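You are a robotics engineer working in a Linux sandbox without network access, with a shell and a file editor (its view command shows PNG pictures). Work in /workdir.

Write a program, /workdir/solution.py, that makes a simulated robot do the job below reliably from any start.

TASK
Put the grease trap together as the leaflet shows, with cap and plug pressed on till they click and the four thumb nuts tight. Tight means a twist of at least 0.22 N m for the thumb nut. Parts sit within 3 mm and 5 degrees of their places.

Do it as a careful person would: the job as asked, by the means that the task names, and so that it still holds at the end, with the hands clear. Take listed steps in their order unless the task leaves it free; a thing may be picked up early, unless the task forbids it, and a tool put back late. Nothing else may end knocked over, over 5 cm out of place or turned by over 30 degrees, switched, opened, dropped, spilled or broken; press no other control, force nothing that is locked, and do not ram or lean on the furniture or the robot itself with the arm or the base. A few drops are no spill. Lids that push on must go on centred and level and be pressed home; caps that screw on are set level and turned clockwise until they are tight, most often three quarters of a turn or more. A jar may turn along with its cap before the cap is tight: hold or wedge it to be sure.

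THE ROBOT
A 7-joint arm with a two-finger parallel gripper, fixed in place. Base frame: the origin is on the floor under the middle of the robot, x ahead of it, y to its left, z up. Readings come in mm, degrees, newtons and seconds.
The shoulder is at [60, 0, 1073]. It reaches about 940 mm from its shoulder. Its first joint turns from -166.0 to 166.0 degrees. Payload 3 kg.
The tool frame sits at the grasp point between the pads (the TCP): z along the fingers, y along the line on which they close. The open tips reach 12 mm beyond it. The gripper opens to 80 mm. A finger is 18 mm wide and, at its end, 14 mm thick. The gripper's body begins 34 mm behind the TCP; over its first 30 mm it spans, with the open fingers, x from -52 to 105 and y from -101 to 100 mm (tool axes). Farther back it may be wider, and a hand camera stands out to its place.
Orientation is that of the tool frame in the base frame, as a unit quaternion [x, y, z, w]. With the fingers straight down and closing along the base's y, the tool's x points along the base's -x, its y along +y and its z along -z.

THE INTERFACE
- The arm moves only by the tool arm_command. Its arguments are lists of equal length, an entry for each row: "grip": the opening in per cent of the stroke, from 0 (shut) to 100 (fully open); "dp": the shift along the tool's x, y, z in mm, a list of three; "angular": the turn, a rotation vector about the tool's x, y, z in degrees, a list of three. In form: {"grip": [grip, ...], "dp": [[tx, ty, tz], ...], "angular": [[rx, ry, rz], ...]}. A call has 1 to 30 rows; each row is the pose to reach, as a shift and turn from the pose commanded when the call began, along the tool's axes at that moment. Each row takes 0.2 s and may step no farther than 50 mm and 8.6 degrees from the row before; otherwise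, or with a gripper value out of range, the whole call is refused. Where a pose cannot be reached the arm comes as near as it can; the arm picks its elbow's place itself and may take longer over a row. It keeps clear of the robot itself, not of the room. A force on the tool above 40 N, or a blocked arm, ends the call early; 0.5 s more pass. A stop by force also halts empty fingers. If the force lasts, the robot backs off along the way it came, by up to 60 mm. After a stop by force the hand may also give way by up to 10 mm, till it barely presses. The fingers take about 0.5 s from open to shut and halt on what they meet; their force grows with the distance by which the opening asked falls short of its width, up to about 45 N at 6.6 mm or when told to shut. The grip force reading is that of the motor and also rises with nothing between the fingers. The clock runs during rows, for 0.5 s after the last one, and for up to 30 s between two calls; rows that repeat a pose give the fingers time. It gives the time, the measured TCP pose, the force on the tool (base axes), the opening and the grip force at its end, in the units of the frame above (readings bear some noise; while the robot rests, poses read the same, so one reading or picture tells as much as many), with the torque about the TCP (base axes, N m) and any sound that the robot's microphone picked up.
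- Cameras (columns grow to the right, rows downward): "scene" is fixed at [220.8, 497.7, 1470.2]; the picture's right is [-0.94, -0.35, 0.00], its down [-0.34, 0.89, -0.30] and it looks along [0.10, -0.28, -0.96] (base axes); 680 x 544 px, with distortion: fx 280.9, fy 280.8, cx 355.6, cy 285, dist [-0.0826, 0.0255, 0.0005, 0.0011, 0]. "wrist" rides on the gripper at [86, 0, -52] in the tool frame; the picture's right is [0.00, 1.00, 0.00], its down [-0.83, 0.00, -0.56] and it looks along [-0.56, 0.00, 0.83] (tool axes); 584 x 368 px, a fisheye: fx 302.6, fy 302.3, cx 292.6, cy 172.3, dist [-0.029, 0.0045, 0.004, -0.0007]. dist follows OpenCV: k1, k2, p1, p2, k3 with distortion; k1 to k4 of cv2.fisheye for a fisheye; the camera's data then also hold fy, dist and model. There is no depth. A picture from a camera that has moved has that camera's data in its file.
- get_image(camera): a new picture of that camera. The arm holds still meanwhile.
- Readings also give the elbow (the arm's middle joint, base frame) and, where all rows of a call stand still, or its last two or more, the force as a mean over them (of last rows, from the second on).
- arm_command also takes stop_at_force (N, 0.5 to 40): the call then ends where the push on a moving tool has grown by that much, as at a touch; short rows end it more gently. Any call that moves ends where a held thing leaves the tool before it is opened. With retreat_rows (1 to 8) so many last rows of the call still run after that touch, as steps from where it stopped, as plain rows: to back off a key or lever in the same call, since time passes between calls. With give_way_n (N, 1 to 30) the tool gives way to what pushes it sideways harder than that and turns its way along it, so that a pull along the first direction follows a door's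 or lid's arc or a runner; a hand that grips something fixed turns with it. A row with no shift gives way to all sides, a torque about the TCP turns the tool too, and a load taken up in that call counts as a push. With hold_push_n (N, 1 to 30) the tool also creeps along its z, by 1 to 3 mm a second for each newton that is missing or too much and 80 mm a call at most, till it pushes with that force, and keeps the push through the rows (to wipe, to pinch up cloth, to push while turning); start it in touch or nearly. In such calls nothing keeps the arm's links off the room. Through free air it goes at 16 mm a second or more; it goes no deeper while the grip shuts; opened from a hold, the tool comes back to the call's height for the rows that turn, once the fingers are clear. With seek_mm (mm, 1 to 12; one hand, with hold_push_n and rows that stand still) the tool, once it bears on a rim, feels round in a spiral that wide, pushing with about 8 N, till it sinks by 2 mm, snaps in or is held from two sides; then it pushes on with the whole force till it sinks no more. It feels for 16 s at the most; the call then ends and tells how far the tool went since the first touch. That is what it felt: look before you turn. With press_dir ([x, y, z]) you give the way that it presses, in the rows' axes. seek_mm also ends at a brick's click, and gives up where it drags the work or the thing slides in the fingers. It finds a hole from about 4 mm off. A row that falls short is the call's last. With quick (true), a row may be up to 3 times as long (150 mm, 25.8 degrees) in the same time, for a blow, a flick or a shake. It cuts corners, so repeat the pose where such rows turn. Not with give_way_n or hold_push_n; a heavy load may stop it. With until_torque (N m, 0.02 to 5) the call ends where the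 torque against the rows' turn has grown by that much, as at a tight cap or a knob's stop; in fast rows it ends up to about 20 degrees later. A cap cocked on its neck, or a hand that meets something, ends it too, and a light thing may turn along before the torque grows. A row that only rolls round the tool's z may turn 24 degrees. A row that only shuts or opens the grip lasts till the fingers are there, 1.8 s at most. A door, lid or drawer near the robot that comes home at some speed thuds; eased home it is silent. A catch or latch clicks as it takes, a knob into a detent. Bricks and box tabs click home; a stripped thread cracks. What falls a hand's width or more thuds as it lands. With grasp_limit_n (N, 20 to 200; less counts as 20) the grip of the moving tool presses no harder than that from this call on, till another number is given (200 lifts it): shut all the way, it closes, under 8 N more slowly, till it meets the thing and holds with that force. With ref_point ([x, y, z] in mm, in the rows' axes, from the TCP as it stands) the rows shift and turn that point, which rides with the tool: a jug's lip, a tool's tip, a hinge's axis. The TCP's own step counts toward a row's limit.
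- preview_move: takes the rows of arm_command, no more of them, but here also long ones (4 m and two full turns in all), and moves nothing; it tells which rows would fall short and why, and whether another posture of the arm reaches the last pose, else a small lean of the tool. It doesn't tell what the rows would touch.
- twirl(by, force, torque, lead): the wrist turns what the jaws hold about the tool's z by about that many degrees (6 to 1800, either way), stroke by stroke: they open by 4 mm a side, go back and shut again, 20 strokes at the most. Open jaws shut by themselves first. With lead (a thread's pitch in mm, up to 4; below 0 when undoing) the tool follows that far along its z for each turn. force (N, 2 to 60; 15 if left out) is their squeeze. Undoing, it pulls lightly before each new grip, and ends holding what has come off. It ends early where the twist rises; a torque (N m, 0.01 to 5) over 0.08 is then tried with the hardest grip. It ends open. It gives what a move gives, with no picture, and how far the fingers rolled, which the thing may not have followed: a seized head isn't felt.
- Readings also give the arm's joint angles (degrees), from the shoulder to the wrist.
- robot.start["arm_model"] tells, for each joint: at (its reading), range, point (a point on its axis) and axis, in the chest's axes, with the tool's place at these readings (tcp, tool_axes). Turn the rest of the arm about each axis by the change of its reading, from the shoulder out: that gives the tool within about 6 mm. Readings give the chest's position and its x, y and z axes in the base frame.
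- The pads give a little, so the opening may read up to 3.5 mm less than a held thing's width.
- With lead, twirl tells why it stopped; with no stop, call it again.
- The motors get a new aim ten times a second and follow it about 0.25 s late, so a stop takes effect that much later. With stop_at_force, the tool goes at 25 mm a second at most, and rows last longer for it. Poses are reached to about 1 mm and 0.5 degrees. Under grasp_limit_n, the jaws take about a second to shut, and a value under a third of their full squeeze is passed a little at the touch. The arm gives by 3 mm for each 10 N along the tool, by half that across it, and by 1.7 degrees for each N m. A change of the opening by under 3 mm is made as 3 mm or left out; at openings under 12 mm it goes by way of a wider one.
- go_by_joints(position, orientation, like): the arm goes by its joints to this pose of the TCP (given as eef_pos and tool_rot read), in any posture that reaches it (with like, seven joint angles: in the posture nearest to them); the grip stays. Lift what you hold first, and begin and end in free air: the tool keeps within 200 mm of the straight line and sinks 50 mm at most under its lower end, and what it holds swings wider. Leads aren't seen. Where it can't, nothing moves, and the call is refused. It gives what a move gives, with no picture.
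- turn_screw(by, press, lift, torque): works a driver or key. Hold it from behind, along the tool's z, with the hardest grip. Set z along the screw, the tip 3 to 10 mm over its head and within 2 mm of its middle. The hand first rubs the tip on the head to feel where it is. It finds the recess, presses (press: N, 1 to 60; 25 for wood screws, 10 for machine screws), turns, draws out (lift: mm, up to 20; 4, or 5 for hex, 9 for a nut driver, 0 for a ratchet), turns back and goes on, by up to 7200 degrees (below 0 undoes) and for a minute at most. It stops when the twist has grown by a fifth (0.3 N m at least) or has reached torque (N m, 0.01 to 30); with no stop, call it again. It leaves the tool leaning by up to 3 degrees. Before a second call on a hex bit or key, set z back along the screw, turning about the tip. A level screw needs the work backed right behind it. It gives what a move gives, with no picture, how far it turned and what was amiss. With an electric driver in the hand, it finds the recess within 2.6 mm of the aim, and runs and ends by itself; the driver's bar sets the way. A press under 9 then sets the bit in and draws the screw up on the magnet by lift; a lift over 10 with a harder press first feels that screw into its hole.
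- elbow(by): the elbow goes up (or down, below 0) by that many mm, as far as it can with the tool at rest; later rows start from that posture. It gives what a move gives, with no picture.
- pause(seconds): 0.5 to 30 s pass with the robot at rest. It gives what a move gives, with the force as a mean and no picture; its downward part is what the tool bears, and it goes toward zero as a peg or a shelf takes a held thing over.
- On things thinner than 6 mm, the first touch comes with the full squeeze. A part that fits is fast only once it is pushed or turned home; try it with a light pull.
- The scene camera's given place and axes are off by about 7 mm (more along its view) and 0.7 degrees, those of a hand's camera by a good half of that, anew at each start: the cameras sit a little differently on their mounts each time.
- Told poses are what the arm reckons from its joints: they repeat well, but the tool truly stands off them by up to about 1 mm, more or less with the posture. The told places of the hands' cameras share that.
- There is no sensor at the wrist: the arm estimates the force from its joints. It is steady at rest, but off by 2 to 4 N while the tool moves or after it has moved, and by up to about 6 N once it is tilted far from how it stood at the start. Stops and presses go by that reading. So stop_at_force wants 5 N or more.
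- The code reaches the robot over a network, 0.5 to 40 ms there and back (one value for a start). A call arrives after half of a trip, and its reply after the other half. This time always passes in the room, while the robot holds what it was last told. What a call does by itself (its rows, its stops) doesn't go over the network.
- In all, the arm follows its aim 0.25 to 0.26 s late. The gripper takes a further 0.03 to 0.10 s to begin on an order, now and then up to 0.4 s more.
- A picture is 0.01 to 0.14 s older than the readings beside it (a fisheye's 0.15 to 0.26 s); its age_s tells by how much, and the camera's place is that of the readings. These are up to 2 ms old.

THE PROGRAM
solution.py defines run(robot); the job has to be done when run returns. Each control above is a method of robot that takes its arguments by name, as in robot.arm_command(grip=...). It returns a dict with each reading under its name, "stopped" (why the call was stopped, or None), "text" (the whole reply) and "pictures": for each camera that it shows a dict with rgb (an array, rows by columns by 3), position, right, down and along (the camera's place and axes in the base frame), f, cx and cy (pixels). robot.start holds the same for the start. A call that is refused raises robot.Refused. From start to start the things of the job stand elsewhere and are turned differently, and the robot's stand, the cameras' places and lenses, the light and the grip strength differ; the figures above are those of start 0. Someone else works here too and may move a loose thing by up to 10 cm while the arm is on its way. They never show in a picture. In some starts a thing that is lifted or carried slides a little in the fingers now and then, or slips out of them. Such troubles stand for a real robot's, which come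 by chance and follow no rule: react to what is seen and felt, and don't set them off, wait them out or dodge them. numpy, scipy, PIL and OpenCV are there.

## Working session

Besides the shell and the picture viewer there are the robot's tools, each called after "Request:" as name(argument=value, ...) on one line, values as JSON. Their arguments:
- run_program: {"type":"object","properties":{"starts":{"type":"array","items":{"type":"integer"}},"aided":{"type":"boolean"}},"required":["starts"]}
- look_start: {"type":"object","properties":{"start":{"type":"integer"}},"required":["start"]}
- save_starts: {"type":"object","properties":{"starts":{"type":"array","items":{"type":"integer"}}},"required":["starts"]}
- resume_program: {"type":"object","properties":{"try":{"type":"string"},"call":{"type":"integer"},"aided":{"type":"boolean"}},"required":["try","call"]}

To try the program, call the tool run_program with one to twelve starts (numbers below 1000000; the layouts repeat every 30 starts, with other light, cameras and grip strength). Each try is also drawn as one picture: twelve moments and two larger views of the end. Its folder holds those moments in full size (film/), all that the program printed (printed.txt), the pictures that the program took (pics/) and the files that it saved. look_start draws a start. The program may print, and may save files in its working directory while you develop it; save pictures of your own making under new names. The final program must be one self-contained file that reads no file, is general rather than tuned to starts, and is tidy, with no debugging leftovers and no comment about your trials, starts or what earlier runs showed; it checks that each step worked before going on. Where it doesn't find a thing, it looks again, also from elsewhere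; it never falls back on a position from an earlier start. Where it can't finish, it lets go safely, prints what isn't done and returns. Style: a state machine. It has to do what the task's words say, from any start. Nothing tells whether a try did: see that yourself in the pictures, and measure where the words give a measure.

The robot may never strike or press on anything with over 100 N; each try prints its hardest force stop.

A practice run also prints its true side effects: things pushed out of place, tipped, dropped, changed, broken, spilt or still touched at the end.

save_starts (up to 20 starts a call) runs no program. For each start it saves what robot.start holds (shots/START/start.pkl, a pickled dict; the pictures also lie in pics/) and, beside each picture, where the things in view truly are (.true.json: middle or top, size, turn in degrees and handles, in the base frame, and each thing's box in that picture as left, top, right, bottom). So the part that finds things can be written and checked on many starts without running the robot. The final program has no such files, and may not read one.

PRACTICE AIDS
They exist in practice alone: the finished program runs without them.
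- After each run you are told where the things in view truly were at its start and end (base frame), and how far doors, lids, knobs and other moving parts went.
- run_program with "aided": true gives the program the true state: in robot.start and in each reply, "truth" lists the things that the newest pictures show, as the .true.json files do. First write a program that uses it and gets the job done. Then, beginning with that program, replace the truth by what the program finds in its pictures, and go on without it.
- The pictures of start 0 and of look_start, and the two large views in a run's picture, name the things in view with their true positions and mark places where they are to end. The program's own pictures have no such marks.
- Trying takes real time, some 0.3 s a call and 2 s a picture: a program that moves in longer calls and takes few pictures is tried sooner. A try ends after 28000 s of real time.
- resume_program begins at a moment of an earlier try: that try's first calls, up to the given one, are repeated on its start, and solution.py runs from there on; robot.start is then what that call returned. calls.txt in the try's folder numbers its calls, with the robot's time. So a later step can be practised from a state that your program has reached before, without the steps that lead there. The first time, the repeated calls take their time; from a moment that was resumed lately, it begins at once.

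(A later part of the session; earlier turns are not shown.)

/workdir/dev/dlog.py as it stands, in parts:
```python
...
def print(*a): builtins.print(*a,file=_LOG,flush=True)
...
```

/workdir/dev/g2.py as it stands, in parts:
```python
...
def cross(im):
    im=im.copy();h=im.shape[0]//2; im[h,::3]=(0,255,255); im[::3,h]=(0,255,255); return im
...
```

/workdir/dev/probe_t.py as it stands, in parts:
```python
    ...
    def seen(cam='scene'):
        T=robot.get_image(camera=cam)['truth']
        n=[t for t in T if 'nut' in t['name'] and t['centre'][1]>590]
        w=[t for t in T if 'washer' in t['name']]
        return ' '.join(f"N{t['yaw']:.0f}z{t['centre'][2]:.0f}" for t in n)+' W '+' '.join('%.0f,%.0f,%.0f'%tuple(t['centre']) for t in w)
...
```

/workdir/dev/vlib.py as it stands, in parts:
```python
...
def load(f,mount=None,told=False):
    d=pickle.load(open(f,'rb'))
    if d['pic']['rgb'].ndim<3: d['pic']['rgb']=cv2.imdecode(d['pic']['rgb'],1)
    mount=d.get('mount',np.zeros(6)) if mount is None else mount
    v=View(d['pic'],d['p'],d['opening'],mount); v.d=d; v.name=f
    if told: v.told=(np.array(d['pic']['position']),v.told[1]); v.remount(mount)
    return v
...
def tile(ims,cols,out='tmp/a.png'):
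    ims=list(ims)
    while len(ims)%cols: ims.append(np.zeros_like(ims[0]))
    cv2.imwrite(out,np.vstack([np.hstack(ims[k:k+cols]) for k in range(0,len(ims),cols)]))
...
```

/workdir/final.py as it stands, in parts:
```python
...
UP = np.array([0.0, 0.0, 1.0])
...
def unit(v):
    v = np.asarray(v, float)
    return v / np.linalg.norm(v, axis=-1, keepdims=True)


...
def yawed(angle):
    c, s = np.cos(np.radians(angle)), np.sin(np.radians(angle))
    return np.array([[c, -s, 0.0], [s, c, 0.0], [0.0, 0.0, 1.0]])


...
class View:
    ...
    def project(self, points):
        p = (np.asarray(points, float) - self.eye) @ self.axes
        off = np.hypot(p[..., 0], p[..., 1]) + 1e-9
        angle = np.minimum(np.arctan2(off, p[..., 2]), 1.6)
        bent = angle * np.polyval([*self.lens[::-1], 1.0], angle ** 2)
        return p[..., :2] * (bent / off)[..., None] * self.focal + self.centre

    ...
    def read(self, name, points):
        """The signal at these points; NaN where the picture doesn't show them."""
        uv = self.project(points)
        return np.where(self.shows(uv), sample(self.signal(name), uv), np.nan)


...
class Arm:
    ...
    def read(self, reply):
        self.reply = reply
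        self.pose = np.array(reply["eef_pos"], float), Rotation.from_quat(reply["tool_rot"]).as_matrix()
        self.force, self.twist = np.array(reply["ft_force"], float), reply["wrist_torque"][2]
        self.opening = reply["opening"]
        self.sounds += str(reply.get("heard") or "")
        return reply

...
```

```bash
cd /workdir && cat > dev/leaf.py <<'E'
exec(open('dev/vlib.py').read())
best=[]
for r in sorted(glob.glob('runs/039*')+glob.glob('runs/040*')+glob.glob('runs/033*')+glob.glob('runs/032*')):
    for f in glob.glob(r+'/v*.pkl'):
        d=pickle.load(open(f,'rb'))
        for t in d['truth'] or []:
            if 'leaflet' in t['name']:
                e=np.array(d['pic']['position']); c=np.array(t['centre']); w=unit(c-e)
                if w@np.array(d['pic']['along'])>0.75: best.append((np.linalg.norm(c-e),f,t['centre'],t['size'],t['yaw']))
best.sort()
for b in best[:8]: print(b)
E
python3 dev/leaf.py
```

```text
(np.float64(410.2505210234351), 'runs/040_start187/v070_experiment.pkl', [317.0, 946.0, 873.0], [420.0, 193.0, 265.0], -46.0)
(np.float64(411.0684736147981), 'runs/040_start187/v078_experiment.pkl', [317.0, 946.0, 873.0], [420.0, 193.0, 265.0], -46.0)
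(np.float64(411.25580846961907), 'runs/040_start187/v082_experiment.pkl', [317.0, 946.0, 873.0], [420.0, 193.0, 265.0], -46.0)
(np.float64(411.36752424079367), 'runs/040_start187/v074_experiment.pkl', [317.0, 946.0, 873.0], [420.0, 193.0, 265.0], -46.0)
(np.float64(412.57994376847745), 'runs/040_start197/v084_experiment.pkl', [412.0, 875.0, 873.0], [420.0, 193.0, 265.0], -43.0)
(np.float64(412.61931607718026), 'runs/040_start197/v072_experiment.pkl', [412.0, 875.0, 873.0], [420.0, 193.0, 265.0], -43.0)
(np.float64(413.2416000356208), 'runs/040_start197/v080_experiment.pkl', [412.0, 875.0, 873.0], [420.0, 193.0, 265.0], -43.0)
(np.float64(413.308177997968), 'runs/040_start197/v076_experiment.pkl', [412.0, 875.0, 873.0], [420.0, 193.0, 265.0], -43.0)
```

```bash
cd /workdir && cat > dev/leaf2.py <<'E'
exec(open('dev/vlib.py').read())
c=[]
for r in sorted(glob.glob('runs/039*')+glob.glob('runs/040*')+glob.glob('runs/033*')+glob.glob('runs/032*')):
    fs=glob.glob(r+'/v*.pkl'); L=None; D=[]
    for f in fs:
        d=pickle.load(open(f,'rb')); D.append((f,np.array(d['pic']['position']),np.array(d['pic']['along'])))
        for t in d['truth'] or []:
            if 'leaflet' in t['name']: L=t
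    if L:
        for f,e,al in D:
            P=np.array(L['centre'])
            if unit(P-e)@al>0.6: c.append((np.linalg.norm(P-e),f,L))
c.sort(key=lambda x:x[0]); seen=set(); ims=[]
for dist,f,L in c:
    if f.split('/')[1] in seen: continue
    seen.add(f.split('/')[1]); v=load(f); P=np.array(L['centre']); print(dist,f)
    x=yawed(L['yaw'])[:,0]; n=np.cross(UP,x); n*=np.sign(n@(v.eye-P)); x=np.cross(UP,n)
    up=unit(UP*265-n*140)
    X,Y=np.meshgrid(np.arange(-230,230,.5),np.arange(170,-170,-.5)); uv=v.project(P+X[...,None]*x+Y[...,None]*up).astype(np.float32)
    ims.append(cv2.remap(v.d['pic']['rgb'][:,:,::-1].copy(),uv[...,0],uv[...,1],cv2.INTER_CUBIC))
    if len(ims)==4: break
tile(ims,2)
E
python3 dev/leaf2.py
```

```text
368.80155910733345 runs/040_start187/v021_bring.pkl
372.42262283593885 runs/040_start197/v018_bring.pkl
374.8913709329678 runs/040_start188/v018_bring.pkl
```

View /workdir/tmp/a.png

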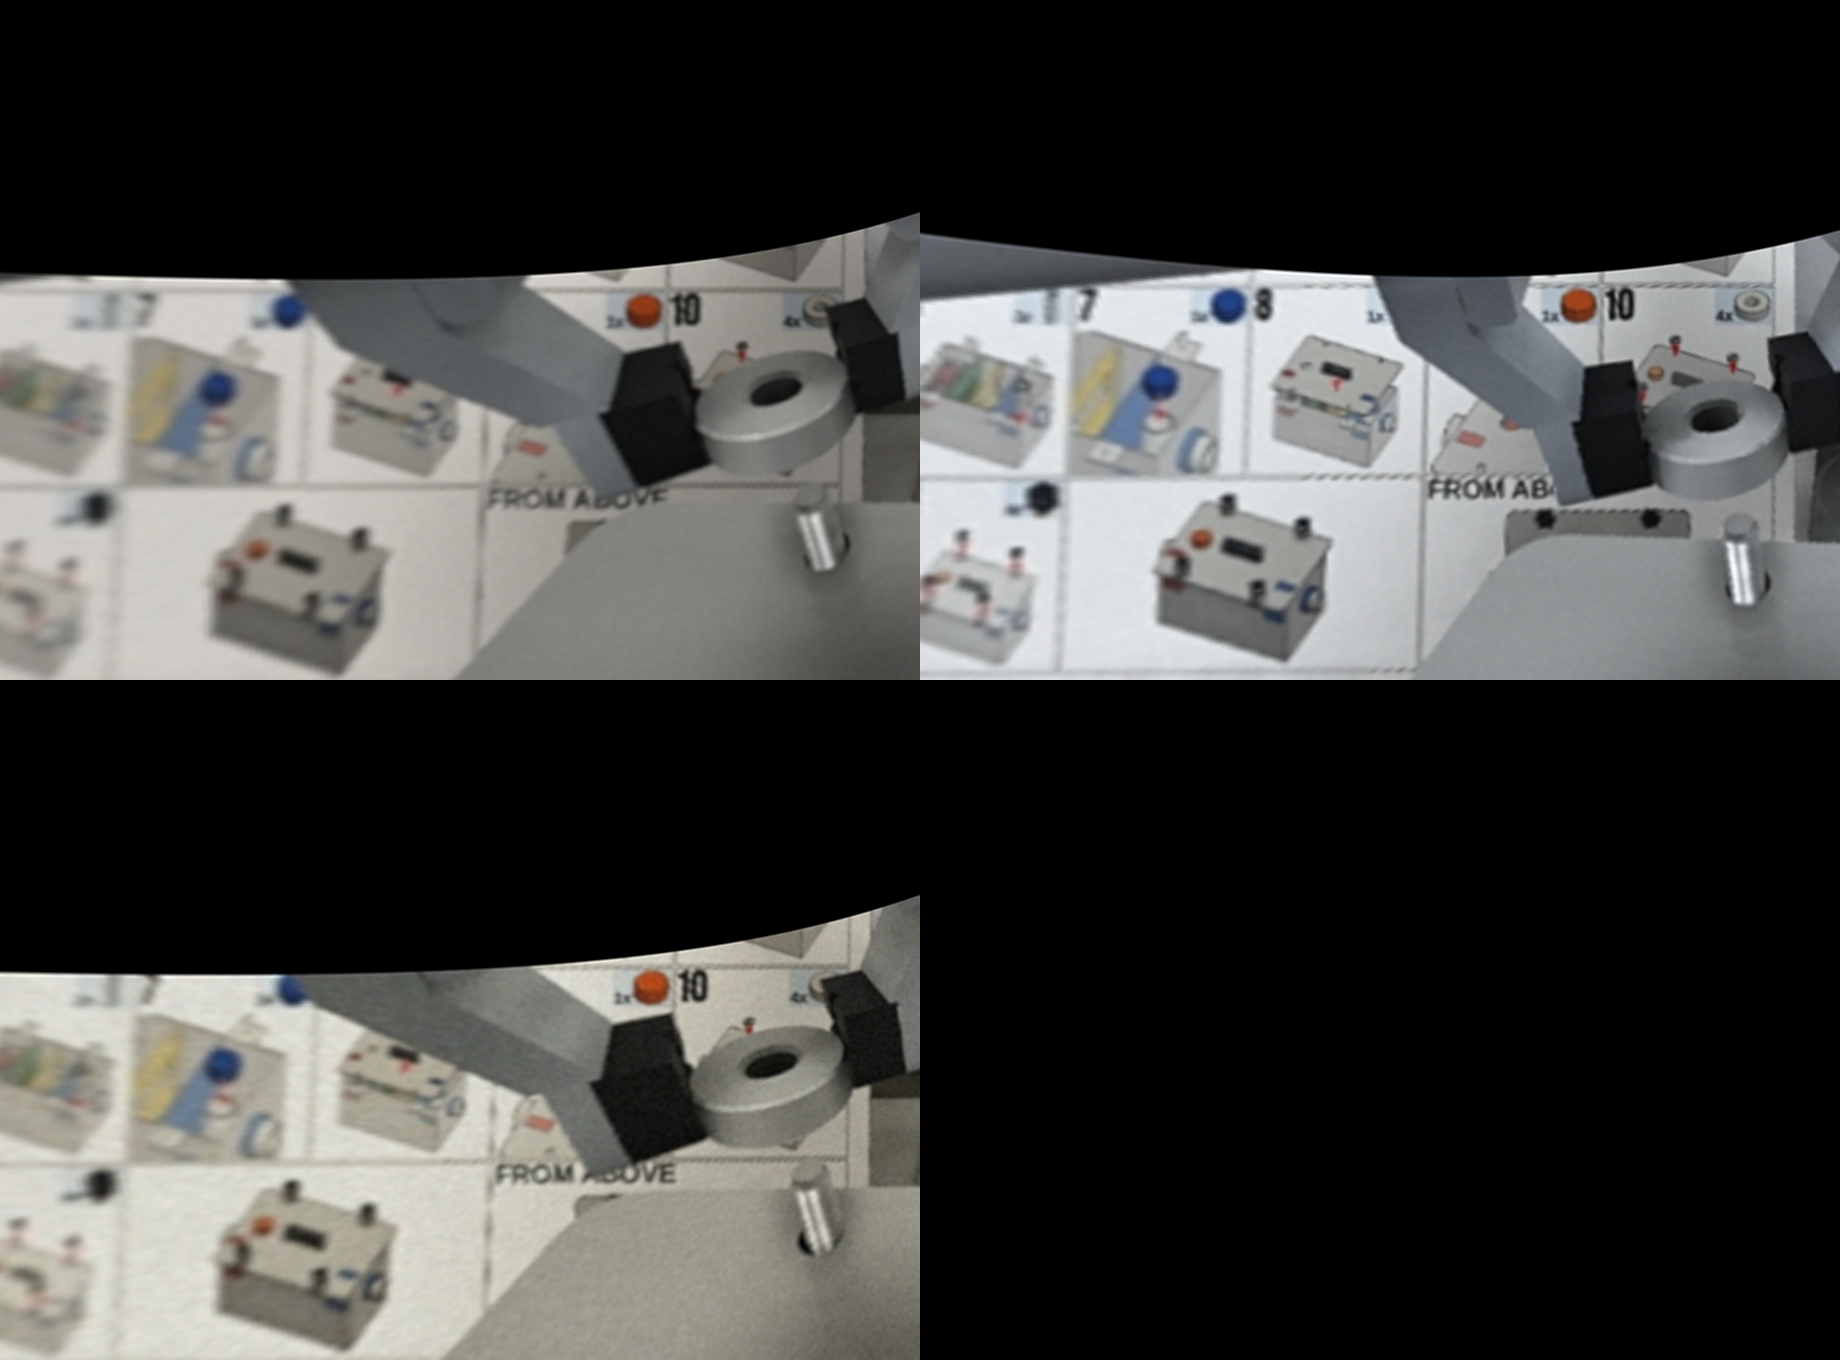

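```bash
cd /workdir && awk '/^\[361s/,/^\[456s/' runs/040_start190/log.txt | cut -c1-150 | head -60; grep -n "^\[" runs/040_start196/log.txt | grep thumb | cut -c1-170 | head -60
```

```text
[361s c165 448r] screw thumb nut over 7.1 F [-1.  -0.9  3.9] xy [0.6 0.2]
      >> 366.9 [560.7 642.6 936.5] [-1.8 -0.3 -2. ] open 34.0 ['heard: thud, thud']
      load 0.32 turned 130 step 8 t 366.9 F [-1.8 -0.3 -2. ] open 34.0 d [-0.7  0.8  0.3] da -0.1
      load 0.03 turned 130 step 22 t 369.8 F [ 1.2 -0.6 -1.7] open 48.1 d [ 1.2 -0.6 -0.3] da 0.1
      load 0.04 turned 260 step 15 t 373.8 F [-6.7 -6.5 -1.6] open 34.9 d [-1.   1.8 -0. ] da 0.3
      load -0.12 turned 260 step 22 t 377.1 F [-0.2 -2.2 -1.9] open 47.9 d [ 0.6 -0.8 -0.2] da 0.4
      load 0.10 turned 390 step 15 t 381.1 F [-2.2 -2.7 -1.5] open 34.9 d [-0.9  1.8 -0.2] da -0.2
      load -0.08 turned 390 step 22 t 384.1 F [ 0.3  0.6 -0.9] open 47.9 d [ 0.7 -0.6 -0.7] da 0.1
      load 0.02 turned 520 step 15 t 387.6 F [-2.   0.7 -1. ] open 34.0 d [-1.   1.8 -0.6] da -0.2
      load -0.21 turned 520 step 22 t 390.9 F [-0.6 -0.1 -0.5] open 48.1 d [ 0.4 -0.4  0. ] da 0.4
      load -0.10 turned 650 step 15 t 396.1 F [-2.3  1.2 -3.3] open 34.9 d [-1.1  1.6  0.2] da -0.1
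      load -0.07 turned 650 step 22 t 399.2 F [ 1.  -1.3 -1.3] open 47.9 d [ 0.5 -0.8  0.5] da -0.1
      load 0.00 turned 780 step 15 t 402.7 F [ 1.2  6.9 -0.7] open 34.9 d [-1.4  1.  -0.1] da -0.1
      load -0.14 turned 780 step 22 t 405.8 F [ 0.6 -3.5 -1.9] open 47.9 d [ 0.6 -0.5 -0.4] da 0.1
      load 0.01 turned 910 step 15 t 409.3 F [-7.3 -6.1 -1.9] open 34.0 d [-0.3  1.6  0.1] da -0.4
      load -0.20 turned 910 step 22 t 412.8 F [ 2.  -2.9 -2.9] open 48.1 d [ 0.8 -0.6  0.3] da -0.0
      load 0.01 turned 1040 step 15 t 416.3 F [ 1.2  1.8 -2.2] open 34.9 d [-0.5  1.5  0.4] da -0.3
      load -0.12 turned 1040 step 22 t 419.2 F [ 1.  -1.6 -2. ] open 47.9 d [ 0.6 -0.9  0.3] da 0.4
      load 0.00 turned 1170 step 15 t 422.7 F [-0.2  3.9 -1.9] open 34.6 d [-1.   1.6  0.6] da 0.1
      load -0.03 turned 1170 step 22 t 426.0 F [-1.2 -2.8 -0.9] open 47.7 d [ 0.4 -0.5 -0.3] da 0.1
      load 0.07 turned 1300 step 15 t 429.5 F [-1.3 -0.3 -2.5] open 34.2 d [-0.9  1.7 -0.2] da -0.1
      load -0.04 turned 1300 step 22 t 432.4 F [ 0.5 -1.6  0.3] open 48.3 d [ 0.3 -0.5  0.2] da 0.4
      load -0.05 turned 1430 step 15 t 435.9 F [-4.   0.1 -1.7] open 35.1 d [-0.5  1.5  0.1] da -0.1
      load 0.06 turned 1430 step 22 t 439.2 F [ 0.4 -0.9 -1.4] open 48.1 d [-0.3 -0.8 -0. ] da 0.2
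      load -0.15 turned 1560 step 15 t 443.2 F [-2.5  1.6 -1.7] open 34.4 d [-1.   1.7  0.8] da -0.0
      load -0.17 turned 1560 step 22 t 446.2 F [ 1.2 -2.  -2. ] open 48.5 d [ 0.6 -0.5  0.2] da -0.0
      load -0.02 turned 1690 step 15 t 450.2 F [ 1.6  0.8 -2.1] open 34.2 d [-0.7  1.7  0.3] da -0.2
      load -0.07 turned 1690 step 22 t 453.5 F [ 0.7 -2.2 -1.1] open 48.3 d [ 0.9 -0.4  0.7] da 0.3
      load -0.15 turned 1750 step 15 t 456.5 F [-2.3 -3.6 -1.2] open 35.1 d [0.3 0.3 0.8] da 0.0
[456s c218 695r] release thumb nut over 1.5 F [-2.3 -3.6 -1.2] xy [-0.1 -1.4]
670:[870s c353 986r] find thumb nut 
676:[882s c360 998r] approach thumb nut at [338.9 356.7 740. ] tilt 0 pitch 0 roll 0 off 0 slant 0 swerve 0 aside False spin 30 room 12
680:[895s c363 1006r] take thumb nut 
682:[904s c367 1013r] lost thumb nut at [338.9 355.7 914.4] local [ -66.3 -208.4  174.4]
688:[910s c372 1022r] find thumb nut 
700:[920s c376 1035r] approach thumb nut at [245.1 449.2 740. ] tilt 0 pitch 0 roll 0 off 0 slant 0 swerve 0 aside False spin 10 room 12
707:[936s c379 1045r] back_off thumb nut 
708:[939s c380 1047r] find thumb nut 
722:[948s c384 1060r] find thumb nut 
734:[965s c391 1079r] approach thumb nut at [381.3 306.  740. ] tilt 0 pitch 0 roll 0 off 0 slant 0 swerve 0 aside False spin 30 room 12
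741:[983s c394 1089r] take thumb nut 
742:[994s c398 1098r] bring thumb nut held [-0.3  0.  22.9] open 34.6 F [ 0.6 -0.5 -1. ]
744:[996s c399 1099r] lost thumb nut at [437.  345.4 968.1] local [  11.5 -147.7  228.1]
750:[1002s c404 1108r] find thumb nut 
762:[1016s c411 1125r] approach thumb nut at [275.7 544.4 740. ] tilt 0 pitch 0 roll 0 off 0 slant 0 swerve 0 aside False spin 20 room 10
769:[1034s c414 1135r] take thumb nut 
770:[1045s c418 1143r] bring thumb nut held [-0.2  0.  23.4] open 34.6 F [ 1.1  0.8 -1.9]
776:[1052s c421 1152r] insert thumb nut 
778:[1073s c424 1209r] screw thumb nut over 8.9 F [9.  8.7 1.4] xy [ 2.3 -0.4]
792:[1139s c450 1334r] release thumb nut over -3.2 F [ 0.5  0.4 -2.5] xy [ 3.3 -1. ]
793:[1142s c453 1339r] check thumb nut sounds 
800:[1147s c455 1342r] go_on thumb nut 
801:[1147s c455 1342r] find thumb nut 
813:[1158s c459 1362r] approach thumb nut at [321.2 459.  740. ] tilt 0 pitch 12 roll 0 off 0 slant 1 swerve 0 aside False spin -30 room 10
820:[1179s c462 1372r] take thumb nut 
821:[1191s c466 1380r] bring thumb nut held [ 1.7  0.  20.4] open 34.6 F [ 0.5  0.8 -1.1]
827:[1200s c470 1389r] insert thumb nut 
829:[1211s c473 1415r] screw thumb nut over 8.2 F [ 0.7  1.2 -3.1] xy [-0.5  0.7]
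843:[1277s c499 1558r] release thumb nut over 0.6 F [ 1.8  0.2 -0.8] xy [0.  0.7]
844:[1280s c502 1562r] check thumb nut sounds 
851:[1288s c507 1567r] go_on thumb nut 
852:[1288s c507 1567r] find thumb nut 
866:[1297s c514 1582r] find thumb nut 
880:[1313s c518 1602r] approach thumb nut at [341.9 365.4 757.3] tilt 91 pitch 2 roll 0 off 0 slant 1 swerve 0 aside True spin 17 room 9
887:[1334s c521 1612r] take thumb nut 
888:[1345s c525 1620r] set_down thumb nut held [19.5  0.6 -1.3] open 34.0 F [ 1.  -1.1 -2.5]
894:[1368s c533 1640r] find thumb nut 
908:[1376s c537 1651r] approach thumb nut at [206.1 670.2 746.6] tilt 54 pitch 10 roll 0 off 0 slant 0 swerve 0 aside True spin 192 room 12
915:[1397s c543 1662r] take thumb nut 
916:[1408s c547 1671r] set_down thumb nut held [-13.9  -0.3  14. ] open 34.4 F [ 1.2  0.1 -0.6]
922:[1438s c558 1695r] find thumb nut 
934:[1449s c565 1707r] approach thumb nut at [206.6 689.2 740. ] tilt 0 pitch 0 roll 0 off 0 slant 0 swerve 0 aside False spin 10 room 12
941:[1465s c568 1719r] take thumb nut 
942:[1476s c572 1727r] bring thumb nut held [-0.3  0.  22.7] open 34.2 F [-1.6  1.3 -1.8]
948:[1484s c575 1735r] insert thumb nut 
949:[1486s c576 1740r] screw thumb nut over 8.2 F [ 3.   2.7 -3.8] xy [-0.  1.]
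963:[1552s c602 1912r] release thumb nut over 1.4 F [ 1.2  2.2 -1.2] xy [-0.1  0.6]
964:[1555s c605 1918r] check thumb nut sounds 
971:[1560s c607 1921r] go_on thumb nut 
972:[1560s c607 1921r] find thumb nut 
986:[1570s c614 1937r] approach thumb nut at [412.2 323.9 757.9] tilt 90 pitch -14 roll 6 off 0 slant 1 swerve 0.3 aside True spin 9 room 2
993:[1589s c617 1947r] take thumb nut 
994:[1600s c621 1954r] set_down thumb nut held [-19.6  -0.2  -2.6] open 34.4 F [ 1.5 -0.2 -2.7]
1000:[1623s c629 1972r] find thumb nut 
1014:[1630s c633 1983r] approach thumb nut at [222.6 689.9 746.6] tilt 54 pitch 10 roll 0 off 0 slant 0 swerve 0 aside True spin -69 room 12
1021:[1649s c636 1992r] take thumb nut 
1022:[1661s c640 2000r] set_down thumb nut held [-13.8  -0.   14.7] open 34.2 F [ 1.7  0.7 -1.1]
1028:[1688s c648 2019r] find thumb nut 
1042:[1695s c652 2030r] approach thumb nut at [206.8 688.6 740. ] tilt 0 pitch 0 roll 0 off 0 slant 0 swerve 0 aside False spin 10 room 12
1049:[1712s c655 2038r] take thumb nut 
```

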